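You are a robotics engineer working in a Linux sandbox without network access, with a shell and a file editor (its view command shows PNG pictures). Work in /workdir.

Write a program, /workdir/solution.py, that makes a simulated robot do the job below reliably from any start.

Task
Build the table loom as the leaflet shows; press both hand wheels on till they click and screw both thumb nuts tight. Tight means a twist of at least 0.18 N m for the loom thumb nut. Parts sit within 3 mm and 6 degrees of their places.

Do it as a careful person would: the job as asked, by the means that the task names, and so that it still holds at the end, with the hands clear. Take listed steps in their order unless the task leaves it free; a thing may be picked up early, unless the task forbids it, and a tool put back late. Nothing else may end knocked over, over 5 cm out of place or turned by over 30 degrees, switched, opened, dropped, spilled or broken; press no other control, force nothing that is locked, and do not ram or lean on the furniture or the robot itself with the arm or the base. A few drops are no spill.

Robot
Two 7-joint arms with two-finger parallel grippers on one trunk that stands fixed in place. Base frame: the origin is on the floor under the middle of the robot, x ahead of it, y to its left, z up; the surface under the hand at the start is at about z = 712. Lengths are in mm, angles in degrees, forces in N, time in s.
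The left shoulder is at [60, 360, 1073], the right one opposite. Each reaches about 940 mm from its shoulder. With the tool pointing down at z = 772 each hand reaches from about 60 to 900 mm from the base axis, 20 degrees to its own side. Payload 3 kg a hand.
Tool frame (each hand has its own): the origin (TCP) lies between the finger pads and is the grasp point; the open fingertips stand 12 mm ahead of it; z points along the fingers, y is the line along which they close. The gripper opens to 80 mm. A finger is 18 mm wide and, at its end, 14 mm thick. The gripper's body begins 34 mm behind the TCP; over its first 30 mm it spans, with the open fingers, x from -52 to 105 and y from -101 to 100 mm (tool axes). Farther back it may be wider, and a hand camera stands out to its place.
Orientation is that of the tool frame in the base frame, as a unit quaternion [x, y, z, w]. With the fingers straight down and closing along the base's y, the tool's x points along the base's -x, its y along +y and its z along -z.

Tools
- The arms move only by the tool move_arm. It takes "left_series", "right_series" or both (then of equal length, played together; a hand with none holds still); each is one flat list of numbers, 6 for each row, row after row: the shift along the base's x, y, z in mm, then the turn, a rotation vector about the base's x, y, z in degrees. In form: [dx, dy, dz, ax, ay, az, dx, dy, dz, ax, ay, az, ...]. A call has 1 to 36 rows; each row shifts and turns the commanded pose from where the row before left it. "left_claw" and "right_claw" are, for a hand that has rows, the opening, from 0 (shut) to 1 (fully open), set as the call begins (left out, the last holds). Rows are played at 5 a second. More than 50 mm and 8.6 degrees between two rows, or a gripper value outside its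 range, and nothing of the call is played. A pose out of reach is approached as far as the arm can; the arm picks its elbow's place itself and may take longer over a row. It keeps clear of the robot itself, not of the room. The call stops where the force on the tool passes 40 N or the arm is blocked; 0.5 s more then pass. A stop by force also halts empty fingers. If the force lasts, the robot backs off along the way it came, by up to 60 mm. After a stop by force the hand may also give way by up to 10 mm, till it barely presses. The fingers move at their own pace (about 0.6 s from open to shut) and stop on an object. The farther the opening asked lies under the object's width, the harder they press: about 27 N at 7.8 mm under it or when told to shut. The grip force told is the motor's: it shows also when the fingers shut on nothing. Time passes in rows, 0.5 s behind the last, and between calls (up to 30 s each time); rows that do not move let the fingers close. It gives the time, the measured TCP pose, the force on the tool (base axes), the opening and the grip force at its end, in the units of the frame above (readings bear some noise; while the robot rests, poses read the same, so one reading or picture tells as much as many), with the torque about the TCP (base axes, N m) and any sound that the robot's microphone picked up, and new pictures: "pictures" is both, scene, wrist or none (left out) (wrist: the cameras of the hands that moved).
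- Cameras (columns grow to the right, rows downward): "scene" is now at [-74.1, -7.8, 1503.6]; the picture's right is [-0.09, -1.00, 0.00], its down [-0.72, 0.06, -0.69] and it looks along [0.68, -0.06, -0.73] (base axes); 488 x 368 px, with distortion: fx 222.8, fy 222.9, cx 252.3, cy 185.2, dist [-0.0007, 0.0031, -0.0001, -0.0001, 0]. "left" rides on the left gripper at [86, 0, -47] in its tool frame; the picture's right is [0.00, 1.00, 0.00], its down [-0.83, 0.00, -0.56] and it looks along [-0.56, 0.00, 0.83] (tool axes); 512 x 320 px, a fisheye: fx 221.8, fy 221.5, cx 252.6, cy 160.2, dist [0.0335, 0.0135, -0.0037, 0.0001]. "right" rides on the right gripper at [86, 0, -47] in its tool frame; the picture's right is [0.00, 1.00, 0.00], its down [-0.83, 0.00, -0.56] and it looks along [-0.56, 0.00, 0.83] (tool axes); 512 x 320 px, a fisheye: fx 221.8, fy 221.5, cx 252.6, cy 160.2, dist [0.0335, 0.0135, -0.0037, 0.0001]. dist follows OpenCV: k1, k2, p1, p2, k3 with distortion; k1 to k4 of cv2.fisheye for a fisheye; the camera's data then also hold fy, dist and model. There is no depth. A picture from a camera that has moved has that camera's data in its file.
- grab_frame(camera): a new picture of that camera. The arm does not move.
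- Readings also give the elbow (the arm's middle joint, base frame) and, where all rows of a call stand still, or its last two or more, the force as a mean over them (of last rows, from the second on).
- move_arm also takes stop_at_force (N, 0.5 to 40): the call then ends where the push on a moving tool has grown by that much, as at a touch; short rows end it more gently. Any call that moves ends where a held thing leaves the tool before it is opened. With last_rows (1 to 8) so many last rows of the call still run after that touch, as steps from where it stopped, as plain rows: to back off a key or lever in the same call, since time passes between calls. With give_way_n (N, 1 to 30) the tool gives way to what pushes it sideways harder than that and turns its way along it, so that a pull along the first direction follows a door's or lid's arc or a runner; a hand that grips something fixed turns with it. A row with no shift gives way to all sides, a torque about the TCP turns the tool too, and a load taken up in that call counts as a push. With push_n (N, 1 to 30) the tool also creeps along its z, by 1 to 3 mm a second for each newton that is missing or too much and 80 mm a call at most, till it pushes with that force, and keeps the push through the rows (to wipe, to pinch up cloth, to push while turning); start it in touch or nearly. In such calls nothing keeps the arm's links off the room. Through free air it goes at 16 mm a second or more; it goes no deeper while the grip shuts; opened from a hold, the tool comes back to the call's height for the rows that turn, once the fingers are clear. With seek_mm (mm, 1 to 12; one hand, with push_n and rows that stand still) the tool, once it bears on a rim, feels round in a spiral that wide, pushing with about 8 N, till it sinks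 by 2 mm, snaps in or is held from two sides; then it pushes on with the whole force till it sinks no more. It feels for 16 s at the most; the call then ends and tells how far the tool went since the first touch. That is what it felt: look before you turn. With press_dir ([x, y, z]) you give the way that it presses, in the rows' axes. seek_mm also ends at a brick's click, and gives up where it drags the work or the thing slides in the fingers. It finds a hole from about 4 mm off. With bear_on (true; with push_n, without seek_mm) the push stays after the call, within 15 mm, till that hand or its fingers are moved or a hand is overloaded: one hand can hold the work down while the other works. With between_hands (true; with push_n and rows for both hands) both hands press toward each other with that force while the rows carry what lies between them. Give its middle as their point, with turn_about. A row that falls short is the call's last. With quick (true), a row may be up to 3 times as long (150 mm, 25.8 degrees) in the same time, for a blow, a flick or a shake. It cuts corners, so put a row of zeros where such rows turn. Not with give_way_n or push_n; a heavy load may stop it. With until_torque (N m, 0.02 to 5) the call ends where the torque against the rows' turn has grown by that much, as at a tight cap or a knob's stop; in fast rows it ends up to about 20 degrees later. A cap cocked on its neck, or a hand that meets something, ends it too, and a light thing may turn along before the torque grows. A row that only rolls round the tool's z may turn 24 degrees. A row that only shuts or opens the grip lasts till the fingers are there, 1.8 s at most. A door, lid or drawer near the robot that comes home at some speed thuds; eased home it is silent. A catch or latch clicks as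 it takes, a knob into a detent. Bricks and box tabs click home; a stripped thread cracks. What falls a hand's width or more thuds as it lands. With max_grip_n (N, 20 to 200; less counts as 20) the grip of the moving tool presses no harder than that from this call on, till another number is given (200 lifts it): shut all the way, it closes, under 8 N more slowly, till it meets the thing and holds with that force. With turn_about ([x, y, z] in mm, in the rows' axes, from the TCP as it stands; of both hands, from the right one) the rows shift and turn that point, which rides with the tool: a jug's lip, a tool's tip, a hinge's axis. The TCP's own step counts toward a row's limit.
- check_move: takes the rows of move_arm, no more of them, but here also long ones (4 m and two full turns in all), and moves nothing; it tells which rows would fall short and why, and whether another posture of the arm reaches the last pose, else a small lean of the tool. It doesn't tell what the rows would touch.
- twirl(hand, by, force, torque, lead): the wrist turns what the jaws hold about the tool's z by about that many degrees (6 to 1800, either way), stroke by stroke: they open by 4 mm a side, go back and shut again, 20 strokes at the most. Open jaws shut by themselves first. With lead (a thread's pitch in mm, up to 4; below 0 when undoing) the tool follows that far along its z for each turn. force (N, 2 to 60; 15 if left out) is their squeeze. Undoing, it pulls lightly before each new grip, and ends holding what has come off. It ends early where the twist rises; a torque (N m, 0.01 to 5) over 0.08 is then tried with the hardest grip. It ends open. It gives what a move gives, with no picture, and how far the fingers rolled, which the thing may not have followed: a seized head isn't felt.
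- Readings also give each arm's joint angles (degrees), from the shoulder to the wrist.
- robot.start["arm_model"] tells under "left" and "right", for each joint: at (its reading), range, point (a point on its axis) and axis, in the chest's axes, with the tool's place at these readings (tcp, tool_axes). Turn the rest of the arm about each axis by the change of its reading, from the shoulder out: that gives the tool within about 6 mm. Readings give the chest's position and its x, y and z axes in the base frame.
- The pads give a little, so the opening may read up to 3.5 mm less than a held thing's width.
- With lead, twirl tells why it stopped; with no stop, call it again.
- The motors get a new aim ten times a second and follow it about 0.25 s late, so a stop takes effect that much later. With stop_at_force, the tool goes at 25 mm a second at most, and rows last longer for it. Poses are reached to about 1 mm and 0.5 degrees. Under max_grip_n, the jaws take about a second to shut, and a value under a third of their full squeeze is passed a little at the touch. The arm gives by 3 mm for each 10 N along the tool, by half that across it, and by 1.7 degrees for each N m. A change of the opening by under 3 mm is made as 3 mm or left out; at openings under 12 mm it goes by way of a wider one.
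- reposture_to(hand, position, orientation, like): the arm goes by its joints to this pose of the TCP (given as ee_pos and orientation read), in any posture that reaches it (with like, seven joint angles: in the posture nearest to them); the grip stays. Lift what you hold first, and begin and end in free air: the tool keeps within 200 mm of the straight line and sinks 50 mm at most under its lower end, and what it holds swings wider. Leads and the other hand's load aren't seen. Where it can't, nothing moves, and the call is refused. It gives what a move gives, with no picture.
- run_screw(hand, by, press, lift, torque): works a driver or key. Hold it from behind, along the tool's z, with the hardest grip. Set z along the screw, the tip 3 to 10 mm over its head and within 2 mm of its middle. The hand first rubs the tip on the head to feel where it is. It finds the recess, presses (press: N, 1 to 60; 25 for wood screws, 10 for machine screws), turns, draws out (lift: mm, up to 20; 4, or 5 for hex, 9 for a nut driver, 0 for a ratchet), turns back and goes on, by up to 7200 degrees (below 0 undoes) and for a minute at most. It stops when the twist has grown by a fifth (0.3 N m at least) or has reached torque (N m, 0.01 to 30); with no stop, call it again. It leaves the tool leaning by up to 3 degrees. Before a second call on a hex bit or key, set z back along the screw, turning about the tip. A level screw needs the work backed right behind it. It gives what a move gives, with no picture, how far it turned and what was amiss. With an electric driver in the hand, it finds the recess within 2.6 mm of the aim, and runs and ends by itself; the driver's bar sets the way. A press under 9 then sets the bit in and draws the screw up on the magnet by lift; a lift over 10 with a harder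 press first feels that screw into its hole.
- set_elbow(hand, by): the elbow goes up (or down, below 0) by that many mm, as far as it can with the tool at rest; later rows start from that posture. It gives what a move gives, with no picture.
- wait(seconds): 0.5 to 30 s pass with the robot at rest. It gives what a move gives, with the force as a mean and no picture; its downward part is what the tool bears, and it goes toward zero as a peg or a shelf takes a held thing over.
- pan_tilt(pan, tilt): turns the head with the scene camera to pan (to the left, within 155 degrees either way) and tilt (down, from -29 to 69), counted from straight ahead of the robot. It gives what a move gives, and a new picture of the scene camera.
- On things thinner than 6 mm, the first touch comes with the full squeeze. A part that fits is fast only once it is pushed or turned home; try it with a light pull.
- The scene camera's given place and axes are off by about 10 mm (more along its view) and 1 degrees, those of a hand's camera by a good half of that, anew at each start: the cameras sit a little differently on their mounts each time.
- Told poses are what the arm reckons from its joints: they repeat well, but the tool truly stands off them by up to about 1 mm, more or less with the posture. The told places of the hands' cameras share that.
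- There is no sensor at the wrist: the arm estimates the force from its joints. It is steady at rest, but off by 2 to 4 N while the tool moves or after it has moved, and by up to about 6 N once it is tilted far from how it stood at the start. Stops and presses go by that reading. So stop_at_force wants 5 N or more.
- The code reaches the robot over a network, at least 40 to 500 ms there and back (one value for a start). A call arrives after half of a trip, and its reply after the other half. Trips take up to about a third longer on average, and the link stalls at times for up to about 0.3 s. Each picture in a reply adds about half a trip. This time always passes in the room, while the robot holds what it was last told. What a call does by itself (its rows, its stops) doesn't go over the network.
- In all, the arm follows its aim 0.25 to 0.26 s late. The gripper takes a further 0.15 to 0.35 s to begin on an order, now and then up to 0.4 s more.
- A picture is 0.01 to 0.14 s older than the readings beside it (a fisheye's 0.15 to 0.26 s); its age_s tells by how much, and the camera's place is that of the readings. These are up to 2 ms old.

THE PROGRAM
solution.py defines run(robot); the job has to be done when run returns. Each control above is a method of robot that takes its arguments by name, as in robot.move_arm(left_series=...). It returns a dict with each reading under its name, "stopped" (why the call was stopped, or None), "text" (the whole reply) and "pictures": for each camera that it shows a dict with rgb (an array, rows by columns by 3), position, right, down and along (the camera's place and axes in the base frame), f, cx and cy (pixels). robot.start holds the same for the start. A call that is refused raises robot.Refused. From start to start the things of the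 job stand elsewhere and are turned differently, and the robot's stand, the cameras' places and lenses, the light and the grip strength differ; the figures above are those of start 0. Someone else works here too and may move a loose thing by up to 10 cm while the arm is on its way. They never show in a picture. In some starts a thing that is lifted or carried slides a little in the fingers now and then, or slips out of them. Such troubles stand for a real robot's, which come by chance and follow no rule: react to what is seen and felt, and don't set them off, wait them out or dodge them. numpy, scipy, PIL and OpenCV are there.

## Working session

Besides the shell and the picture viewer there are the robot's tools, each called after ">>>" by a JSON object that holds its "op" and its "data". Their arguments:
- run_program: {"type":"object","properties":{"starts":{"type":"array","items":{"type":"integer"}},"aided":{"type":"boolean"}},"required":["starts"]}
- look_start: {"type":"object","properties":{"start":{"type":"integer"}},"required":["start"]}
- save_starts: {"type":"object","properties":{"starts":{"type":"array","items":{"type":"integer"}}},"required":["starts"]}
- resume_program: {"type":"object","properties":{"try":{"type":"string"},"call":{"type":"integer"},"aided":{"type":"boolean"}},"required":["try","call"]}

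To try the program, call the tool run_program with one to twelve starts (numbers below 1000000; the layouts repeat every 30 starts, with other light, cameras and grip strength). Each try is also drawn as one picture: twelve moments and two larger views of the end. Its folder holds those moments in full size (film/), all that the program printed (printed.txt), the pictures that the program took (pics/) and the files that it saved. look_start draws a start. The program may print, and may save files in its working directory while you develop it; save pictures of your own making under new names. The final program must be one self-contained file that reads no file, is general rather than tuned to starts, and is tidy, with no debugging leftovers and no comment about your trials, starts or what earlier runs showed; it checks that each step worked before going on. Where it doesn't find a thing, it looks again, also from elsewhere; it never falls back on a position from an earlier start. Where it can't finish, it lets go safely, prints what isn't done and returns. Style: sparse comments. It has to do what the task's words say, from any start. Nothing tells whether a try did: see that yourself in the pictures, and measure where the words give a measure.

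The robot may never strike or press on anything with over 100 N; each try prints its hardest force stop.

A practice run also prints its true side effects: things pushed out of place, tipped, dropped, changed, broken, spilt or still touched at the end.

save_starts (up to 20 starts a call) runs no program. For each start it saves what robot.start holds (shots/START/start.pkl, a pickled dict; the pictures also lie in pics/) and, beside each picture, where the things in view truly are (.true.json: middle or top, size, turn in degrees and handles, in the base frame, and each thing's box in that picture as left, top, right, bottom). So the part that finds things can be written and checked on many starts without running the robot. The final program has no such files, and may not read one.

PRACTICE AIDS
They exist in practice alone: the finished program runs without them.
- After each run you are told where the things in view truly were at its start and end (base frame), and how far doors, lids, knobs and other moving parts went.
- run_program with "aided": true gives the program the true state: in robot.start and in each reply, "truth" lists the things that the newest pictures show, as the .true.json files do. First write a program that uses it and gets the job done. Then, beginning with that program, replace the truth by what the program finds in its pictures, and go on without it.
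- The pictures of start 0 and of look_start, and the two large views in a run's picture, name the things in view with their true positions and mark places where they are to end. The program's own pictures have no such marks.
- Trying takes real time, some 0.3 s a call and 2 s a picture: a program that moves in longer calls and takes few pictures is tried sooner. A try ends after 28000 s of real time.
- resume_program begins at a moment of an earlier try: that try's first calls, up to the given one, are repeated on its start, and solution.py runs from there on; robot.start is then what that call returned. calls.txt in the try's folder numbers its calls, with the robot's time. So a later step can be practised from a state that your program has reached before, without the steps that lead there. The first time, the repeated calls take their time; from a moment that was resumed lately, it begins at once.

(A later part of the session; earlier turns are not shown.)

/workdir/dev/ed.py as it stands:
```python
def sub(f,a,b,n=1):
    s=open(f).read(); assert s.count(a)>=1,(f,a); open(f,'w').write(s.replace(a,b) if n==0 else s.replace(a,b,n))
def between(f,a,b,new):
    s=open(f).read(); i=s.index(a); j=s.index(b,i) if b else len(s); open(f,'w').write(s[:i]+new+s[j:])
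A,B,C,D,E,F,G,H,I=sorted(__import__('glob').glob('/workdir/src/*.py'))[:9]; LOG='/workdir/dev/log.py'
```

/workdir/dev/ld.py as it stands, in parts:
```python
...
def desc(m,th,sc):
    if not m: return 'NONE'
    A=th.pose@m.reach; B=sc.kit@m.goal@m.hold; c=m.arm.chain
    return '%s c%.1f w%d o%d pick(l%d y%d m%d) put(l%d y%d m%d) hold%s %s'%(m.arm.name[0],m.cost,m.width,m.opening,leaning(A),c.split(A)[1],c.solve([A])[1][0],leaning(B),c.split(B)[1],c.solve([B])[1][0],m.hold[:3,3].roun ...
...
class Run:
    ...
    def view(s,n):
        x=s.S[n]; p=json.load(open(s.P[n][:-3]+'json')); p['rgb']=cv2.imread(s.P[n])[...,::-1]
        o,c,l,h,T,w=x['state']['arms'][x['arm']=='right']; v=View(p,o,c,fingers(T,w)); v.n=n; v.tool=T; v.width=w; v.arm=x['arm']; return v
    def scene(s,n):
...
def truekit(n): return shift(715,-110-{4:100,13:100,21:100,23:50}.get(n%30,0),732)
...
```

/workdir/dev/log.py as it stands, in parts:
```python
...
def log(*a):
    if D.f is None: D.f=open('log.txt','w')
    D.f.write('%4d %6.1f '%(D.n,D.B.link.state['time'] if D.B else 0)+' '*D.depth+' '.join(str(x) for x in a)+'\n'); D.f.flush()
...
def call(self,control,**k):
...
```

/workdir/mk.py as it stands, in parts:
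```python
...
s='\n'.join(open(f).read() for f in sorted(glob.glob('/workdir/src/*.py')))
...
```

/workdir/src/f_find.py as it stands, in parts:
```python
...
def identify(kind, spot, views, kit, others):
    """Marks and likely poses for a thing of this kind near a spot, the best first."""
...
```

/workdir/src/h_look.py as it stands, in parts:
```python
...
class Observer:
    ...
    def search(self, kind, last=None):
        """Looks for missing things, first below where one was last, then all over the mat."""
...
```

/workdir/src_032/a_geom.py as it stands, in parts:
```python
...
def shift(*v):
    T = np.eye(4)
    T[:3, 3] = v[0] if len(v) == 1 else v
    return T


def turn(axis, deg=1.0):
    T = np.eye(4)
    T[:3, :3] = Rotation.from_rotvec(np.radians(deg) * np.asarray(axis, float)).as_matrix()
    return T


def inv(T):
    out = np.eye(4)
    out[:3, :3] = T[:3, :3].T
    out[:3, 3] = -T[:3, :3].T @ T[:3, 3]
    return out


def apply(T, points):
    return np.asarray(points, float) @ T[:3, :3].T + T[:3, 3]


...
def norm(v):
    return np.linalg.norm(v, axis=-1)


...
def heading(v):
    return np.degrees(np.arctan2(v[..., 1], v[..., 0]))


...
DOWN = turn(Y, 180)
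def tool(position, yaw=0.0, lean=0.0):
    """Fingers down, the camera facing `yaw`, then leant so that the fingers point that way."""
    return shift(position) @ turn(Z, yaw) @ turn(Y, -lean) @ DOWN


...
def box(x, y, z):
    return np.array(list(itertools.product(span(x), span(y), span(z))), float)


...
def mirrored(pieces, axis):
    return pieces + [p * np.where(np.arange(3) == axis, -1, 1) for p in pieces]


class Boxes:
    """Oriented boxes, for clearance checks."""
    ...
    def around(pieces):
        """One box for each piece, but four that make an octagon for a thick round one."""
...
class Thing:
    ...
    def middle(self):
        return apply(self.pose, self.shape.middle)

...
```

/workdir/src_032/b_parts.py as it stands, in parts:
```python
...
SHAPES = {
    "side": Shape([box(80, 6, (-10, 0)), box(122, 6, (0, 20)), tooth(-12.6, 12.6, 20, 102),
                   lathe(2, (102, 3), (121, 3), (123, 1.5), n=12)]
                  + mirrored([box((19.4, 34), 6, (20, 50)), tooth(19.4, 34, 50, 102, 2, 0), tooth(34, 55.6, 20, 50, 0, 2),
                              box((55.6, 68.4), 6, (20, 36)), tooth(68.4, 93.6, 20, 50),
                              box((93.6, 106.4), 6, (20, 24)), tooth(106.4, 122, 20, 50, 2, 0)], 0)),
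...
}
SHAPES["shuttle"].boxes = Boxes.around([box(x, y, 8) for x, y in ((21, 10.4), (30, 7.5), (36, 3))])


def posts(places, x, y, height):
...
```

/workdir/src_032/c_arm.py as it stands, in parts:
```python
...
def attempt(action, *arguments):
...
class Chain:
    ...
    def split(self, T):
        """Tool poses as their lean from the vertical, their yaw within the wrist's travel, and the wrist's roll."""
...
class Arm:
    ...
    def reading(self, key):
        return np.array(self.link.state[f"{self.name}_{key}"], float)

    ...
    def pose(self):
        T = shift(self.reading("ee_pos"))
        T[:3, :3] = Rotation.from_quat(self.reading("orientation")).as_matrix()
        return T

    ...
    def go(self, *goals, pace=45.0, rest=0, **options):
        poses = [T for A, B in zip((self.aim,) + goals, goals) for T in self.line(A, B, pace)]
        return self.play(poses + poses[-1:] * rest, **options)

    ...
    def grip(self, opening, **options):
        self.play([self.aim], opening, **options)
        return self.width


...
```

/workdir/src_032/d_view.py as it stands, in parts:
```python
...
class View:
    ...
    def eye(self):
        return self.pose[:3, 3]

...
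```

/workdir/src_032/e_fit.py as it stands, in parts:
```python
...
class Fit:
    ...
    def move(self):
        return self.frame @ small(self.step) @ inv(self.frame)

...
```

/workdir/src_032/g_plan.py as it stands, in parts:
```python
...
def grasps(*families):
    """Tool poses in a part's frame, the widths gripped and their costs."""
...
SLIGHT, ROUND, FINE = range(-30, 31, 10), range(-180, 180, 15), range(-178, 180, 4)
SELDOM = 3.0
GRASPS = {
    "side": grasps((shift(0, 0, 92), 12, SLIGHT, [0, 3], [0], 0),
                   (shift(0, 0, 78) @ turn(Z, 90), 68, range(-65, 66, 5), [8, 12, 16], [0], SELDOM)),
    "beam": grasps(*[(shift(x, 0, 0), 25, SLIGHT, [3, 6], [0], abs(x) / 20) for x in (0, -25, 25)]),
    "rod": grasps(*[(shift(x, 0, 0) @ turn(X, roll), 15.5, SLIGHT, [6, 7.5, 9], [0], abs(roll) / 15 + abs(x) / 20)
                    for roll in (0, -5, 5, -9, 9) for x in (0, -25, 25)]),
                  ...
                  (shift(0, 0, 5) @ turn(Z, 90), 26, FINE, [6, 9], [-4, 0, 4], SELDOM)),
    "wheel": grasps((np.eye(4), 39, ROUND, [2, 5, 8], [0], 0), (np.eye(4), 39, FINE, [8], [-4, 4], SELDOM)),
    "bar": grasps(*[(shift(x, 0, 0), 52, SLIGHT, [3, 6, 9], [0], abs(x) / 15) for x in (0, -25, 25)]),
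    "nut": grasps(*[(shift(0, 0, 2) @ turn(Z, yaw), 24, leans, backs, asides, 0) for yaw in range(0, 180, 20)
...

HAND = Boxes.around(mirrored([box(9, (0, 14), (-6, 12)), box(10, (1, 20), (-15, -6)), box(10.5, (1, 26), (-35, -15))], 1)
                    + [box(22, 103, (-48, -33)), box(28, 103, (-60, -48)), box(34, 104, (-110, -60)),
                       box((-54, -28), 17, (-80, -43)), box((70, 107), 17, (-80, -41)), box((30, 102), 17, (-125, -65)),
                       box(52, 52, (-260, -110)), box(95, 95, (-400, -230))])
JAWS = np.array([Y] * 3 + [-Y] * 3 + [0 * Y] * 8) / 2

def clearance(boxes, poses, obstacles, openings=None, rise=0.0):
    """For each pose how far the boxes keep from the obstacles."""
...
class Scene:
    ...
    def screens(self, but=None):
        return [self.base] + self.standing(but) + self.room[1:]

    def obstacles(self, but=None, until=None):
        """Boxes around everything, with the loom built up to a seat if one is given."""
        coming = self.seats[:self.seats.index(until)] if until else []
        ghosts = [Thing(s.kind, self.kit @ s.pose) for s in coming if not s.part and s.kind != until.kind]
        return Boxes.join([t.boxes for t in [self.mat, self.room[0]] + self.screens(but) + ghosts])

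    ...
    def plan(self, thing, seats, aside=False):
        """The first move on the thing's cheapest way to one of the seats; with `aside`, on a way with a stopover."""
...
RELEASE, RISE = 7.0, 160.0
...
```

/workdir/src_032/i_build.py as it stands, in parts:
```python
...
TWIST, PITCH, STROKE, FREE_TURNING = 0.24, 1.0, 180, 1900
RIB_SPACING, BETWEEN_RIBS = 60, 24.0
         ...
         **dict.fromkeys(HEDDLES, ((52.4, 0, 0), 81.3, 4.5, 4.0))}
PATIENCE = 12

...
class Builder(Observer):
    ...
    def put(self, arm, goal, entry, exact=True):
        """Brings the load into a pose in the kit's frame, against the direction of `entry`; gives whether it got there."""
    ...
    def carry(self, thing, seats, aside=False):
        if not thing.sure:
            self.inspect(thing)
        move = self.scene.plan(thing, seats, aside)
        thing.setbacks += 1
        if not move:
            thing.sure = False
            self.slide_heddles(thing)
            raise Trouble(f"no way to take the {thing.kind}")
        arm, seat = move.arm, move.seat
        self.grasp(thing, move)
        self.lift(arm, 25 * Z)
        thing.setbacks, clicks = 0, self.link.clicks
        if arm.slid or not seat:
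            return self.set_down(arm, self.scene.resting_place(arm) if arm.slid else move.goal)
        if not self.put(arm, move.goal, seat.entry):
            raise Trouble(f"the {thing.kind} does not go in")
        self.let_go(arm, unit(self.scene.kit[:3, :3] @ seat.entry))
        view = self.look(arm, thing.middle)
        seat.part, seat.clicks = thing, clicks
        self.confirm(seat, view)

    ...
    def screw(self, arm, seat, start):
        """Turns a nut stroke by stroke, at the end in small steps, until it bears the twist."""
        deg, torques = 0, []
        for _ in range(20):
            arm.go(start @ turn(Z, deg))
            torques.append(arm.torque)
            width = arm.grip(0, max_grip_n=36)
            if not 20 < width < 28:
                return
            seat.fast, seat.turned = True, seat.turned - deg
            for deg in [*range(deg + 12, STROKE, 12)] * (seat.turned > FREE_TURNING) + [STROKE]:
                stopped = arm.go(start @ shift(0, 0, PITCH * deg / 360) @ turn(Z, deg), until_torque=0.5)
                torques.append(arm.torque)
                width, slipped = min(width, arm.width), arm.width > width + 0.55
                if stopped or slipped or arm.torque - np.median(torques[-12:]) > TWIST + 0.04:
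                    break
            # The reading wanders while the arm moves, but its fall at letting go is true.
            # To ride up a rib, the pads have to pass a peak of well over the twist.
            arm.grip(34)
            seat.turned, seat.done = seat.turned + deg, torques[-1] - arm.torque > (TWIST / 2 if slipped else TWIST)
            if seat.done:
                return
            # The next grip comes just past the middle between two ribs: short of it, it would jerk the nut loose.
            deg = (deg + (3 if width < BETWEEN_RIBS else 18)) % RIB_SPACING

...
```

```bash
cd /workdir && awk '$1>=428 && $1<=437' runs/032_start171/log.txt | cut -c1-150; sed -n '465,473p' runs/032_start174/calls.txt | cut -c1-200; cat > tmp/t.py <<'E'
exec(open('/workdir/dev/ld.py').read())
import re
for d in sorted(glob.glob('runs/032_*')):
    L=open(d+'/log.txt').read(); R=Run(d[5:])
    for m in re.finditer(r'^ *(\d+) .*tighten (\w+) nut',L,re.M):
        n=int(m[1]); N=sorted(R.S); a=[k for k in N if k>=n][:3]
        out=[]
        for k in a:
            out.append([((np.array(t['centre'])-truekit(R.start)[:3,3]).astype(int).tolist(),t['tilt']) for t in R.S[k]['truth'] if 'side' in t['name']])
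        print(d[-3:],m[2],out[0],out[-1])
E
python3 tmp/t.py
```

```text
 428  711.0  kit [717.0 -208.7 733.6] yaw -0.03 by [0.2 0.1 0.4]
 428  711.0  track nut (v428) mark 1.72 [0.6 0.2 -0.7 -0.3 0.2 -0.0] TRUE err[0.6 1.5 1.4] yaw 180.0/176 tilt 0.3/0
 430  715.6  . move_arm r [778.3 -208.6 861.7] F [-0.1 0.6 1.2] T 0.14 w 38.0 
 430  715.6  screw right far nut [777.6 -208.5 862.1]
 431  716.5   . move_arm r [778.4 -208.7 861.9] F [0.0 0.5 1.2] T 0.14 w 38.0 
 432  717.8   . move_arm r [778.4 -208.9 861.9] F [-0.1 0.1 0.8] T 0.1 w 23.6 
 433  722.8   . move_arm r [778.2 -209.0 861.3] F [-0.7 1.8 0.5] T 0.1 w 23.6 
 434  723.9   . move_arm r [778.0 -208.9 861.4] F [0.0 1.0 0.2] T 0.11 w 33.6 
 435  729.0   . move_arm r [777.8 -209.3 861.4] F [1.0 0.9 0.4] T -0.05 w 33.6 
 436  730.3   . move_arm r [778.3 -209.0 861.9] F [-0.1 -1.6 -0.4] T -0.04 w 23.6 
 437  735.3   . move_arm r [777.9 -209.0 861.3] F [0.3 1.9 -0.7] T 0.09 w 23.6 
465 778.2 s move_arm
466 784.0 s move_arm
467 785.2 s move_arm
468 790.3 s move_arm
469 791.5 s move_arm
470 796.5 s move_arm
471 797.8 s move_arm
472 802.8 s move_arm
473 804.1 s move_arm
153 far [([62, 0, 56], 0), ([-58, 0, 56], 0)] [([62, 0, 56], 0), ([-58, 0, 56], 0)]
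153 near [([62, 0, 56], 0), ([-58, 0, 56], 0)] [([62, -1, 56], 0), ([-58, -1, 56], 0)]
154 far [([62, -1, 56], 0), ([-58, 0, 56], 0)] [([62, 0, 57], 0), ([-58, 0, 56], 0)]
154 near [([62, 0, 56], 0), ([-58, 0, 56], 0)] [([62, 0, 56], 0), ([-57, 0, 56], 0)]
157 far [([62, 0, 56], 0), ([-58, 0, 56], 0)] [([62, 0, 56], 0), ([-58, 1, 56], 0)]
157 near [([62, 0, 56], 0), ([-58, 1, 56], 0)] [([62, 0, 56], 0), ([-58, 0, 56], 0)]
160 far [([62, -1, 56], 0), ([-58, 0, 56], 0)] [([62, 0, 56], 0), ([-58, 0, 56], 0)]
160 near [([62, 0, 56], 0), ([-58, -1, 57], 0)] [([61, 0, 56], 0), ([-58, 0, 56], 0)]
165 far [([62, 0, 56], 0), ([-58, 1, 56], 0)] [([62, 1, 56], 0), ([-58, 1, 56], 0)]
165 near [([62, 1, 56], 0), ([-58, 0, 57], 0)] [([62, 1, 56], 0), ([-57, 1, 56], 0)]
169 far [([62, 0, 56], 0), ([-59, 0, 56], 0)] [([62, 0, 56], 0), ([-59, 0, 56], 0)]
169 near [([62, 0, 56], 0), ([-58, -1, 57], 0)] [([61, 0, 56], 0), ([-58, -1, 56], 0)]
170 far [([62, 0, 56], 0), ([-58, 1, 56], 0)] [([62, 1, 56], 0), ([-58, 1, 56], 0)]
170 near [([62, 1, 56], 0), ([-58, 1, 57], 0)] [([62, 1, 56], 0), ([-57, 1, 56], 0)]
171 far [([62, 0, 56], 0), ([-58, 1, 56], 0)] [([62, 1, 56], 0), ([-58, 1, 56], 0)]
171 near [([62, 1, 56], 0), ([-58, 1, 56], 0)] [([61, 1, 56], 0), ([-58, 1, 56], 0)]
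172 far [([62, 0, 56], 0), ([-58, 0, 56], 0)] [([62, 1, 56], 0), ([-58, 0, 56], 0)]
172 near [([61, 1, 56], 0), ([-59, 0, 56], 0)] [([61, 1, 56], 0), ([-58, 1, 56], 0)]
173 far [([62, 0, 56], 0), ([-58, 0, 56], 0)] [([62, 1, 56], 0), ([-59, 1, 56], 0)]
173 near [([62, 1, 56], 0), ([-58, 1, 57], 0)] [([61, 1, 56], 0), ([-58, 1, 56], 0)]
174 far [([62, 0, 56], 0), ([-58, 0, 56], 0)] [([62, 0, 56], 0), ([-58, 0, 56], 0)]
174 near [([62, 0, 56], 0), ([-58, 0, 56], 0)] [([61, 0, 56], 0), ([-58, 0, 56], 0)]
```

```bash
cd /workdir && cat dev/x12.py; cat mk.py; python3 - <<'E'
import pickle
S=pickle.load(open('/workdir/runs/032_start174/snaps.pkl','rb'))[0]
x=[s for s in S if s['n']==457][0]
print([t for t in x['truth'] if 'key' in t['name']][0])
E
```

```text
# experiment: repeated first tightening
SEENK=[None]; TR=[]
def chk(self,label):
    r=self.link.call('grab_frame',camera='scene'); out=[]
    for t in r['truth']:
        c=np.array(t['centre'])-self.scene.kit[:3,3].round()
        if 'key' in t['name'] and (abs(c[2]-50)>2 or t['tilt']>4): out.append((c.astype(int).tolist(),t['tilt']))
    n=sum('key' in t['name'] for t in r['truth'])
    if (n,len(out))!=SEENK[0]: TR.append('<<KEYS %s %d %s>>'%(label,n,out)); SEENK[0]=n,len(out)
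def build(self):
    arm=self.arms[1]; S=arm.aim=arm.pose; S=shift(S[:3,3])@turn(Z,heading(-S[:3,0]))@DOWN
    at=lambda a:S@turn(Z,a); rng=np.random.default_rng(1)
    def rd(l=''): TR.append('%s%d/%d'%(l,round(100*(arm.torque-rest)),round(10*arm.width-230))); chk(self,l)
    rest=arm.torque
    for k in range(10):
        a=rng.uniform(0,30); arm.go(at(a)); rest=arm.torque; arm.grip(0,max_grip_n=20)
        arm.go(at(165),until_torque=0.2); rd('stroke'); arm.grip(34); arm.go(at(a)); rest=arm.torque
        arm.grip(0,max_grip_n=36); rd('close')
        for d in range(3,70,3):
            arm.go(at(a+d)); rd()
            if arm.torque-rest>0.3 and arm.width<23.9: break
        arm.grip(34); chk(self,'open'); arm.go(at(a+d-3+60)); arm.grip(0); arm.go(at(a+d-3-rng.uniform(0,10))); rd('undo'); arm.grip(34)
        print(k,*TR); TR.clear()
Builder.build=lambda self: attempt(build,self)
Builder.undone=lambda self: []
# python3 mk.py [final] [stop=word] [resume=run:call] [extra=file]
import sys,glob,pickle,base64
a=dict((x+'=').split('=')[:2] for x in sys.argv[1:])
s='\n'.join(open(f).read() for f in sorted(glob.glob('/workdir/src/*.py')))
if 'final' not in a:
    R=None
    if 'resume' in a:
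        d,n=a['resume'].split(':'); st=pickle.load(open(f'/workdir/runs/{d}/snaps.pkl','rb'))[1]
        R=base64.b64encode(pickle.dumps((int(n),st[int(n)]))).decode()
    s+='\nSTOP=%r\nRESUME=%r\n'%(a.get('stop'),R)+open('/workdir/dev/am.py').read()+open('/workdir/dev/log.py').read()
    if 'extra' in a: s+=open(a['extra']).read()
open('/workdir/solution.py','w').write(s); compile(s,'s','exec')
{'name': 'bearing key', 'centre': [776.0, -9.0, 783.0], 'size': [26.0, 18.0, 26.0], 'yaw': 90.0, 'tilt': 0, 'foot_top_z': [769.0, 796.0]}
```

```bash
cd /workdir && cat > dev/x13.py <<'E'

# experiment: what shakes the loom while a nut runs free
LAST={}
def chk(self):
    r=self.link.call('grab_frame',camera='scene'); tot=0; big=''
    for t in r['truth']:
        c=np.array(t['centre'])-self.scene.kit[:3,3].round()
        if 'nut' in t['name'] or abs(c[1])>130 or abs(c[0])>100: continue
        key=(t['name'],c[0]>20,int(c[1]>40)-int(c[1]<-40)); v=np.r_[c,t['yaw']%180,t['tilt']]
        d=np.abs(v-LAST.get(key,v)).sum(); LAST[key]=v
        if 'key' in t['name']: tot+=d
        if d>5: big+='<%s%s>'%(t['name'].split()[-1],v.astype(int).tolist())
    return '%d%s'%(tot,big)
def build(self):
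    arm=self.arms[1]; S=arm.aim=arm.pose; S=shift(777.3,-109.7,862.3)@turn(Z,heading(-S[:3,0]))@DOWN; arm.aim=S
    at=lambda a:S@shift(0,0,a/360)@turn(Z,a); chk(self); a=0
    for k in range(30):
        out=[]; mode='ABC'[k%3]
        for goal in (177,0):
            if mode=='C': arm.grip(26,max_grip_n=200); arm.grip(22.8)
            else: arm.grip(0,max_grip_n={'A':36,'B':20}[mode])
            out+=['w%.1f g%.0f'%(arm.width,arm.reading('gripper_force')),chk(self)]
            arm.go(at(goal),until_torque=0.5); out+=[chk(self)]
            arm.grip(34); out+=[chk(self),'|']
        print(k,mode,*out)
Builder.build=lambda self: attempt(build,self)
Builder.undone=lambda self: []
E
python3 mk.py resume=032_start174:455 extra=dev/x13.py; tail -25 dev/log.py
```

```text
    D.quiet+=1
    try: r=_ident(kind,spot,views,*a,**k)
    finally: D.quiet-=1
    if r: log('identify',show(views),show(r[0][1]),'mark %.2f rival %.2f'%(r[0][0],max([m for m,t in r if not alike(t,r[0][1])],default=0)),'up',f1(r[0][1].pose[2,:3]))
    return r
_mk=Scene.move_kit
def move_kit(self,move):
    K=self.kit; _mk(self,move)
    if D.B: log('kit',f1(self.kit[:3,3]),'yaw %.2f'%heading(self.kit[:3,0]),'by',f1(step(K,self.kit)[:3]))
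Scene.move_kit=move_kit
_init=Builder.__init__
def init(self,robot):
    if RESUME: robot.start.setdefault('arm_model',AM)
    _init(self,robot); D.B=self
    if RESUME:
        import base64
        D.n,S=pickle.loads(base64.b64decode(RESUME)); restore(self,S); self.survey=lambda:None
Builder.__init__=init
_run=run
def run(robot):
    try: _run(robot)
    except KeyboardInterrupt: pass
    except Exception: log(traceback.format_exc()); print(traceback.format_exc()[-600:])
    finally:
        log('END cpu %.0f'%time.process_time()); pickle.dump((D.snaps,D.states),open('snaps.pkl','wb'))
```

>>> {"op": "resume_program", "data": {"try": "032_start174", "call": 468, "aided": true}}

```text
start 174: the program ran to its end; ended at 1311 s after 381 calls; force stops 0; side effects: none; picture: runs/033_start174/film.png
truly, at the start (base frame, mm): loom side middle [665.0, 235.0, 784.0], turned 0.0 degrees; loom side middle [665.0, 175.0, 784.0], turned 0.0 degrees; loom beam middle [727.0, -284.0, 731.0], turned -90.0 degrees; loom rod middle [735.0, -404.0, 726.0], turned -90.0 degrees; blue heddle middle [740.0, 115.0, 757.0], turned -90.0 degrees; loom beam middle [727.0, -344.0, 731.0], turned -90.0 degrees; loom rod middle [735.0, -454.0, 726.0], turned -90.0 degrees; yellow heddle middle [740.0, 60.0, 757.0], turned -90.0 degrees; bearing key middle [598.0, -59.0, 731.0], turned 132.0 degrees; bearing key middle [511.0, 131.0, 731.0], turned -84.0 degrees; bearing key middle [566.0, 136.0, 731.0], turned 150.0 degrees; bearing key middle [631.0, 61.0, 731.0], turned -116.0 degrees; loom top bar middle [543.0, -80.0, 731.0], turned 0.0 degrees; loom shuttle middle [575.0, -210.0, 726.0], turned -90.0 degrees; loom hand wheel middle [580.0, -284.0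, 738.0], turned -90.0 degrees; loom thumb nut middle [531.0, -463.0, 724.0], turned 154.0 degrees
truly, at the end (base frame, mm): loom side middle [777.0, -110.0, 788.0], turned 90.0 degrees; loom side middle [657.0, -110.0, 788.0], turned 90.0 degrees; loom beam middle [710.0, -10.0, 762.0], turned -90.0 degrees; loom rod middle [718.0, -48.0, 774.0], turned -90.0 degrees; blue heddle middle [717.0, -94.0, 791.0], turned -90.0 degrees; loom beam middle [710.0, -210.0, 762.0], turned -91.0 degrees; loom rod middle [718.0, -172.0, 774.0], turned -90.0 degrees; yellow heddle middle [718.0, -126.0, 791.0], turned -90.0 degrees; bearing key middle [776.0, -11.0, 783.0], turned 90.0 degrees; bearing key middle [657.0, -210.0, 783.0], turned -90.0 degrees; bearing key middle [657.0, -10.0, 783.0], turned 90.0 degrees; bearing key middle [777.0, -210.0, 783.0], turned 90.0 degrees; loom top bar middle [718.0, -110.0, 839.0], turned -90.0 degrees; loom shuttle middle [575.0, -210.0, 726.0], turned -90.0 degrees; loom hand wheel middle [636.0, -9.0, 762.0], turned -90.0 degrees; loom thumb nut middle [531.0, -463.0, 724.0], turned 154.0 degrees
0 A w23.5 g36 1 3 0 | w23.5 g36 2 2 0 |
1 B w23.7 g17 0 0 0 | w23.7 g17 0 1 0 |
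2 C w23.7 g18 0 1 0 | w23.7 g18 0 1 0 |
3 A w23.5 g36 0 1 0 | w23.5 g36 0 0 0 |
4 B w23.7 g16 0 0 0 | w23.7 g18 1 0 0 |
5 C w23.7 g18 0 1 0 | w23.7 g18 0 0 0 |
6 A w23.5 g36 0 1 0 | w23.5 g36 0 0 0 |
7 B w23.7 g17 0 1 0 | w23.7 g17 0 0 0 |
8 C w23.7 g18 0 0 0 | w23.7 g18 0 0 0 |
9 A w23.5 g36 0 0 0 | w23.5 g36 0 1 0 |
10 B w23.7 g18 0 1 0 | w23.7 g17 0 0 0 |
11 C w23.7 g18 0 0 0 | w23.7 g18 0 0 0 |
12 A w23.5 g36 0 0 0 | w23.5 g36 0 0 0 |
13 B w23.7 g18 0 0 0 | w23.7 g16 0 0 0 |
14 C w23.7 g18 0 0 0 | w23.7 g18 0 0 0 |
15 A w23.5 g36 0 0 0 | w23.5 g36 0 0 0 |
16 B w23.7 g17 0 0 0 | w23.7 g17 0 0 0 |
17 C w23.7 g18 0 0 0 | w23.7 g19 0 0 0 |
18 A w23.5 g36 0 0 0 | w23.5 g36 0 0 0 |
19 B w23.7 g17 0 0 0 | w23.7 g17 0 0 0 |
20 C w23.7 g18 0 0 0 | w23.7 g18 0 0 0 |
21 A w23.5 g36 0 0 0 | w23.5 g36 0 0 0 |
22 B w23.7 g17 0 0 0 | w23.7 g17 0 0 0 |
23 C w23.7 g18 0 0 0 | w23.7 g18 0 0 0 |
24 A w23.5 g36 0 0 0 | w23.5 g36 0 0 1 |
25 B w23.7 g17 1 0 0 | w23.7 g17 0 2 1 |
26 C w23.7 g18 0 1 0 | w23.7 g18 0 0 0 |
27 A w23.5 g36 0 4 3 | w23.5 g36 0 1 0 |
28 B w23.7 g17 0 1 0 | w23.7 g18 0 1 0 |
29 C w23.7 g18 0 0 0 | w23.7 g18 0 0 0 |
The loom is built.
```

```bash
cd /workdir && cat > tmp/e.py <<'E'
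exec(open('dev/ed.py').read())
sub(I,'''            width = arm.grip(0, max_grip_n=36)
''','''            free = seat.turned < FREE_TURNING
            width = arm.grip(0, max_grip_n=20 if free else 36)
''')
sub(I,'* (seat.turned > FREE_TURNING) +','* (not free) +')
sub(I,'width < BETWEEN_RIBS else','width < BETWEEN_RIBS + 0.3 * free else')
sub(I,'PATIENCE = 12','PATIENCE = 20')
sub(I,'''        if not self.put(arm, move.goal, seat.entry):
''','''        if not self.put(arm, move.goal, seat.entry):
            arm.slid = True
''')
E
python3 tmp/e.py; grep -h "plan.*wheel$" runs/032*/log.txt | cut -c12-120 | awk '{print $3,$4,$5,$6,$7,$8,$9,$10,$11,$12,$13,$14,$15,$16}' | sort | uniq -c | sort -rn | head -12
cat > tmp/t.py <<'E'
exec(open('/workdir/dev/ld.py').read())
import re
for d in ('032_start153','032_start154','032_start173'):
    L=open('runs/'+d+'/log.txt').read(); R=Run(d)
    for m in re.finditer(r'^ *(\d+) .*carry wheel.*\((\w+) wheel',L,re.M):
        n=min(k for k in R.S if k>int(m[1])); sc=R.scene(n); seat=[s for s in sc.seats if str(s)==m[2]+' wheel']
        th=max([t for t in sc.parts if t.kind=='wheel' and t not in [s.part for s in sc.seats]],key=lambda t:t.middle[1])
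        for backs in ([8],[5],[3.5],[2],[0]):
            GRASPS['wheel']=grasps((np.eye(4), 39, range(-60,61,5), backs, [0], 0))
            mv=sc.plan(th,seat)
            print(d[-3:],backs,desc(mv,th,sc), mv and clearance(HAND,[sc.kit@mv.goal@mv.hold],sc.obstacles(th),46),mv and clearance(HAND,[th.pose@mv.reach],sc.obstacles(th),mv.opening))
E
export OMP_NUM_THREADS=1 OPENBLAS_NUM_THREADS=1; python3 tmp/t.py
```

```text
      6 r c2.3 w39 o55 pick(l14 y0 m26) put(l21 y-1 m32) hold[-1.3 0.0 4.8] right
      2 r c3.2 w39 o55 pick(l14 y179 m30) put(l21 y177 m37) hold[-2.1 0.0 7.7] left
      2 r c2.2 w39 o55 pick(l14 y0 m27) put(l21 y-1 m34) hold[-1.3 0.0 4.8] right
      1 r c6.4 w39 o46 pick(l14 y0 m27) put(l21 y-2 m37) hold[-2.1 0.0 7.7] left
      1 r c6.0 w39 o46 pick(l14 y179 m28) put(l21 y178 m37) hold[-2.1 0.0 7.7] left
      1 r c4.4 w39 o46 pick(l0 y0 m45) put(l30 y0 m24) hold[-0.0 0.0 8.0] left
      1 r c4.4 w39 o46 pick(l0 y0 m45) put(l30 y0 m23) hold[-0.0 0.0 8.0] left
      1 r c4.4 w39 o46 pick(l0 y0 m45) put(l29 y0 m24) hold[-0.0 0.0 8.0] left
      1 r c4.4 w39 o46 pick(l0 y0 m44) put(l30 y0 m33) hold[-0.0 0.0 8.0] left
      1 r c4.4 w39 o46 pick(l0 y0 m44) put(l30 y0 m29) hold[-0.0 0.0 8.0] left
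      1 r c4.3 w39 o46 pick(l0 y0 m45) put(l30 y0 m24) hold[-0.0 0.0 8.0] left
      1 r c4.3 w39 o46 pick(l0 y0 m45) put(l29 y0 m24) hold[-0.0 0.0 8.0] left
153 [8] r c3.4 w39 o46 pick(l4 y0 m42) put(l30 y1 m27) hold[-1.  0.  8.] left wheel [5.31] [1.72]
153 [5] NONE None None
153 [3.5] NONE None None
153 [2] NONE None None
153 [0] NONE None None
153 [8] r c2.0 w39 o55 pick(l9 y0 m35) put(l31 y-2 m41) hold[-1.  0.  8.] right wheel [6.58] [3.56]
153 [5] r c2.6 w39 o46 pick(l9 y0 m34) put(l31 y-2 m41) hold[-1.  0.  5.] right wheel [5.23] [5.39]
153 [3.5] r c2.8 w39 o46 pick(l9 y0 m34) put(l31 y-2 m40) hold[-1.  0.  3.] right wheel [3.73] [4.95]
153 [2] r c3.4 w39 o46 pick(l9 y0 m34) put(l31 y-2 m40) hold[-0.  0.  2.] right wheel [2.23] [3.47]
153 [0] r c4.4 w39 o46 pick(l14 y0 m26) put(l21 y-1 m32) hold[0. 0. 0.] right wheel [1.75] [1.97]
154 [8] r c3.4 w39 o46 pick(l0 y0 m44) put(l29 y0 m33) hold[-0.  0.  8.] left wheel [3.5] [1.91]
154 [5] NONE None None
154 [3.5] NONE None None
154 [2] NONE None None
154 [0] NONE None None
154 [8] r c1.6 w39 o55 pick(l4 y0 m42) put(l30 y-1 m46) hold[-1.  0.  8.] right wheel [5.31] [7.49]
154 [5] r c1.8 w39 o55 pick(l9 y0 m35) put(l31 y-2 m48) hold[-1.  0.  5.] right wheel [5.23] [5.5]
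154 [3.5] r c2.0 w39 o55 pick(l9 y0 m35) put(l31 y-2 m48) hold[-1.  0.  3.] right wheel [3.73] [5.32]
154 [2] r c2.5 w39 o55 pick(l14 y0 m27) put(l21 y-1 m34) hold[-1.  0.  2.] right wheel [3.72] [3.25]
154 [0] r c4.0 w39 o55 pick(l14 y0 m27) put(l21 y-1 m34) hold[0. 0. 0.] right wheel [1.75] [1.32]
173 [8] r c3.5 w39 o46 pick(l0 y0 m44) put(l30 y0 m29) hold[-0.  0.  8.] left wheel [3.5] [1.82]
173 [5] NONE None None
173 [3.5] NONE None None
173 [2] NONE None None
173 [0] NONE None None
173 [8] r c1.6 w39 o55 pick(l4 y0 m41) put(l30 y-1 m47) hold[-1.  0.  8.] right wheel [5.31] [7.43]
173 [5] r c1.8 w39 o55 pick(l9 y0 m35) put(l31 y-2 m44) hold[-1.  0.  5.] right wheel [5.23] [5.42]
173 [3.5] r c2.0 w39 o55 pick(l9 y0 m34) put(l31 y-2 m44) hold[-1.  0.  3.] right wheel [3.73] [5.26]
173 [2] r c2.6 w39 o55 pick(l9 y0 m34) put(l31 y-2 m43) hold[-0.  0.  2.] right wheel [2.23] [3.78]
173 [0] r c4.1 w39 o55 pick(l14 y0 m26) put(l21 y-1 m33) hold[0. 0. 0.] right wheel [1.75] [1.27]
```

```bash
cd /workdir && cat > tmp/e.py <<'E'
exec(open('dev/ed.py').read())
sub(B,'''(36, 3))])
''','''(36, 3))])
SHAPES["wheel"].boxes = Boxes.around([box(7.6, y, z) for y, z in ((20, 8), (18.3, 14.2), (14.2, 18.3), (8, 20))])
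''')
sub(G,'''    "wheel": grasps((np.eye(4), 39, ROUND, [2, 5, 8], [0], 0), (np.eye(4), 39, FINE, [8], [-4, 4], SELDOM)),
''','''    "wheel": grasps((np.eye(4), 39, ROUND, [2, 5], [0], 0), (np.eye(4), 39, ROUND, [8], [0], 2),
                    (np.eye(4), 39, FINE, [8], [-4, 4], SELDOM)),
''')
E
python3 tmp/e.py; sed -i 's/for backs in .*/for backs in [0]:/; /GRASPS/d' tmp/t.py
cat >> tmp/t.py <<'E'
R=Run('032_start150')
for ns in [(378,380),(426,428),(535,537),(582,584)]:
    V=[R.view(n) for n in ns]; sc=R.scene(ns[-1]); tr=[t for t in R.S[ns[-1]]['truth'] if 'wheel' in t['name']][0]
    th=min([t for t in sc.parts if t.kind=='wheel'],key=lambda t:norm(t.middle-tr['centre']))
    th.pose=identify('wheel',np.array(tr['centre'])+(1,-1,0),V,sc.kit,sc.screens(th))[0][1].pose
    for k in range(3):
        m=sc.plan(th,[sc.seats[8]]); print(ns,desc(m,th,sc))
        if not m or m.seat: break
        th.pose=sc.kit@m.goal
E
export OMP_NUM_THREADS=1 OPENBLAS_NUM_THREADS=1; python3 tmp/t.py
```

```text
153 0 l c12.1 w39 o46 pick(l57 y-179 m15) put(l57 y-179 m15) hold[-9.  0.  1.] left wheel [4.11] [1.13]
153 0 r c3.1 w39 o46 pick(l14 y0 m26) put(l21 y-1 m32) hold[-1.  0.  5.] right wheel [5.58] [5.39]
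154 0 NONE None None
154 0 r c2.2 w39 o55 pick(l14 y0 m27) put(l21 y-1 m34) hold[-1.  0.  5.] right wheel [5.58] [5.51]
173 0 NONE None None
173 0 r c2.3 w39 o55 pick(l14 y0 m26) put(l21 y-1 m33) hold[-1.  0.  5.] right wheel [5.58] [5.42]
(378, 380) l c14.4 w39 o55 pick(l59 y3 m12) put(l53 y90 m44) hold[9. 0. 1.] ('stage', [-170.0, 290.0, 6.0], 0)
(378, 380) l c3.2 w39 o55 pick(l15 y-90 m47) put(l21 y-181 m34) hold[-1.  0.  5.] left wheel
(426, 428) l c3.4 w39 o55 pick(l5 y-177 m46) put(l21 y-1 m34) hold[-1.  0.  5.] left wheel
(535, 537) r c11.0 w39 o55 pick(l30 y-4 m32) put(l59 y150 m22) hold[7. 0. 4.] ('stage', [-170.0, 290.0, 6.0], 0)
(535, 537) l c3.1 w39 o55 pick(l15 y-29 m46) put(l21 y-181 m34) hold[-1.  0.  5.] left wheel
(582, 584) r c10.6 w39 o55 pick(l45 y-3 m21) put(l44 y-120 m42) hold[6. 0. 6.] ('stage', [-140.0, -310.0, 6.0], 0)
(582, 584) r c3.1 w39 o55 pick(l15 y60 m48) put(l21 y178 m37) hold[-1.  0.  5.] left wheel
```

```bash
cd /workdir && sed -n '/^class Boxes/,/^class Shape/p' src/a_geom.py; grep -n "boxes" src/a_geom.py; cat > tmp/t2.py <<'E'
exec(open('/workdir/dev/ld.py').read())
import re
d='032_start154'; L=open('runs/'+d+'/log.txt').read(); R=Run(d)
m=re.search(r'^ *(\d+) .*carry wheel.*\((\w+) wheel',L,re.M)
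n=min(k for k in R.S if k>int(m[1])); sc=R.scene(n)
for th in [t for t in sc.parts if t.kind=='wheel']:
  print(apply(inv(sc.kit),th.middle),th.pose[:3,2])
  for back in (8,5,2):
   for lean in (0,15):
    P=th.pose@tool((0,0,0),0,lean)@shift(0,0,-back)
    out=[]
    for t in sc.screens(th)+[sc.mat]:
        g=clearance(HAND,[P],t.boxes,46,RISE)[0]
        if g<6: out.append((t.kind,apply(inv(sc.kit),t.middle).round().tolist(),round(g,1)))
    print(back,lean,out)
E
python3 tmp/t2.py
```

```text
class Boxes:
    """Oriented boxes, for clearance checks."""

    def __init__(self, centre, axes, half):
        self.centre, self.axes, self.half = centre, axes, half

    @staticmethod
    def around(pieces):
        """One box for each piece, but four that make an octagon for a thick round one."""
        rows = []
        for p in pieces:
            centre, half = (p.max(0) + p.min(0)) / 2, (p.max(0) - p.min(0)) / 2
            if len(p) > 40 and half[1] > 10:
                axis = X if np.isclose(half[1], half[2]) else Z
                rows += [(centre, turn(axis, a)[:3, :3], half * (1, 0.42, 1)) for a in range(0, 180, 45)]
            else:
                rows.append((centre, np.eye(3), half))
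        return Boxes(*map(np.array, zip(*rows)))

    @staticmethod
    def join(groups):
        return Boxes(*(np.concatenate([getattr(g, k) for g in groups]) for k in ("centre", "axes", "half")))

    def at(self, T):
        return Boxes(apply(T, self.centre), T[:3, :3] @ self.axes, self.half)

    def gaps(self, other, limit=30.0, rise=0.0):
        """For each box a lower bound of its distance to the other group while it rises, below 0 where they overlap."""
        centre = self.centre + rise / 2 * Z
        reach_a = (np.abs(self.axes) @ self.half[..., None])[..., 0] + rise / 2 * Z
        reach_b = (np.abs(other.axes) @ other.half[..., None])[..., 0]
        i, j = np.nonzero(np.abs(centre[:, 2, None] - other.centre[:, 2]) - reach_a[:, 2, None] < reach_b[:, 2] + limit)
        for k in (1, 0):
            close = np.abs(centre[i, k] - other.centre[j, k]) - reach_a[i, k] - reach_b[j, k] < limit
            i, j = i[close], j[close]
        out = np.full(len(centre), limit)
        if len(i):
            A, B = self.axes[i].transpose(0, 2, 1), other.axes[j].transpose(0, 2, 1)
            mixed = np.hstack([np.cross(A[:, :, None], B[:, None]).reshape(-1, 9, 3), np.cross(A, Z), np.cross(B, Z)])
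            ways = np.hstack([A, B, np.where(norm(mixed)[..., None] > 1e-3, unit(mixed), A[:, :1])])
            gap = (np.abs(ways @ (centre[i] - other.centre[j])[..., None]) - np.abs(ways[..., 2:]) * rise / 2
                   - np.abs(ways @ self.axes[i]) @ self.half[i][..., None]
                   - np.abs(ways @ other.axes[j]) @ other.half[j][..., None])
            np.minimum.at(out, i, gap[..., 0].max(1))
        return out


class Shape:
109:    """Oriented boxes, for clearance checks."""
160:        self.boxes = Boxes.around(pieces)
222:    def boxes(self):
223:        return self.shape.boxes.at(self.pose)
[-134.3  -174.07    5.96] [ 0. -0.  1.]
8 0 [('wheel', [-134.0, -234.0, 6.0], np.float64(-0.5))]
8 15 [('wheel', [-134.0, -234.0, 6.0], np.float64(-1.3))]
5 0 [('wheel', [-134.0, -234.0, 6.0], np.float64(-1.3))]
5 15 [('holder', [-135.0, -205.0, -10.0], np.float64(5.9)), ('wheel', [-134.0, -234.0, 6.0], np.float64(-1.3))]
2 0 [('holder', [-135.0, -205.0, -10.0], np.float64(4.9)), ('wheel', [-134.0, -234.0, 6.0], np.float64(-1.6))]
2 15 [('holder', [-135.0, -205.0, -10.0], np.float64(3.0)), ('wheel', [-134.0, -234.0, 6.0], np.float64(-2.8))]
[-134.43 -234.07    6.21] [ 0.01 -0.    1.  ]
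8 0 [('wheel', [-134.0, -174.0, 6.0], np.float64(0.0))]
8 15 [('wheel', [-134.0, -174.0, 6.0], np.float64(-1.3))]
5 0 [('wheel', [-134.0, -174.0, 6.0], np.float64(-1.3))]
5 15 [('wheel', [-134.0, -174.0, 6.0], np.float64(-1.3))]
2 0 [('holder', [-135.0, -205.0, -10.0], np.float64(5.2)), ('wheel', [-134.0, -174.0, 6.0], np.float64(-1.3))]
2 15 [('holder', [-135.0, -205.0, -10.0], np.float64(3.2)), ('wheel', [-134.0, -174.0, 6.0], np.float64(-2.5))]
```

```bash
cd /workdir && cat > tmp/e.py <<'E'
exec(open('dev/ed.py').read())
sub(B,'''SHAPES["wheel"].boxes = Boxes.around([box(7.6, y, z) for y, z in ((20, 8), (18.3, 14.2), (14.2, 18.3), (8, 20))])
''','')
sub(G,'''HAND = Boxes.around(mirrored([box(9, (0, 14), (-6, 12)), box(10, (1, 20), (-15, -6)), box(10.5, (1, 26), (-35, -15))], 1)
''','''HAND = Boxes.around(mirrored([box(9, (0, 14), (-6, 12)), box(10, (1, 18), (-12, -6)), box(10.5, (1, 22), (-18, -12)),
                              box(10.5, (1, 26), (-35, -18))], 1)
''')
sub(G,'[Y] * 3 + [-Y] * 3','[Y] * 4 + [-Y] * 4')
E
python3 tmp/e.py; export OMP_NUM_THREADS=1 OPENBLAS_NUM_THREADS=1; python3 tmp/t2.py | head -7;  python3 tmp/t.py
```

```text
[-134.3  -174.07    5.96] [ 0. -0.  1.]
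8 0 [('wheel', [-134.0, -234.0, 6.0], np.float64(3.1))]
8 15 [('wheel', [-134.0, -234.0, 6.0], np.float64(2.2))]
5 0 [('wheel', [-134.0, -234.0, 6.0], np.float64(1.2))]
5 15 [('holder', [-135.0, -205.0, -10.0], np.float64(5.9)), ('wheel', [-134.0, -234.0, 6.0], np.float64(0.1))]
2 0 [('holder', [-135.0, -205.0, -10.0], np.float64(4.9)), ('wheel', [-134.0, -234.0, 6.0], np.float64(-0.9))]
2 15 [('holder', [-135.0, -205.0, -10.0], np.float64(3.0)), ('wheel', [-134.0, -234.0, 6.0], np.float64(-0.9))]
153 0 r c4.4 w39 o46 pick(l0 y0 m45) put(l30 y0 m24) hold[-0.  0.  5.] left wheel [2.26] [1.44]
153 0 r c3.1 w39 o46 pick(l14 y0 m26) put(l21 y-1 m32) hold[-1.  0.  5.] right wheel [5.58] [5.39]
154 0 r c4.5 w39 o46 pick(l0 y0 m44) put(l29 y0 m33) hold[-0.  0.  5.] left wheel [2.26] [1.21]
154 0 r c2.2 w39 o55 pick(l14 y0 m27) put(l21 y-1 m34) hold[-1.  0.  5.] right wheel [5.58] [5.51]
173 0 r c4.6 w39 o46 pick(l0 y0 m44) put(l30 y0 m29) hold[-0.  0.  5.] left wheel [2.26] [1.11]
173 0 r c2.3 w39 o55 pick(l14 y0 m26) put(l21 y-1 m33) hold[-1.  0.  5.] right wheel [5.58] [5.42]
(378, 380) l c14.4 w39 o55 pick(l59 y3 m12) put(l53 y90 m44) hold[9. 0. 1.] ('stage', [-170.0, 290.0, 6.0], 0)
(378, 380) l c3.2 w39 o55 pick(l15 y-90 m47) put(l21 y-181 m34) hold[-1.  0.  5.] left wheel
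(426, 428) l c3.4 w39 o55 pick(l5 y-177 m46) put(l21 y-1 m34) hold[-1.  0.  5.] left wheel
(535, 537) r c11.0 w39 o55 pick(l30 y-4 m32) put(l59 y150 m22) hold[7. 0. 4.] ('stage', [-170.0, 290.0, 6.0], 0)
(535, 537) l c3.1 w39 o55 pick(l15 y-29 m46) put(l21 y-181 m34) hold[-1.  0.  5.] left wheel
(582, 584) r c10.6 w39 o55 pick(l45 y-3 m21) put(l44 y-120 m42) hold[6. 0. 6.] ('stage', [-140.0, -310.0, 6.0], 0)
(582, 584) r c3.1 w39 o55 pick(l15 y60 m48) put(l21 y178 m37) hold[-1.  0.  5.] left wheel
```

```bash
cd /workdir && python3 mk.py
```

```text
(no output)
```

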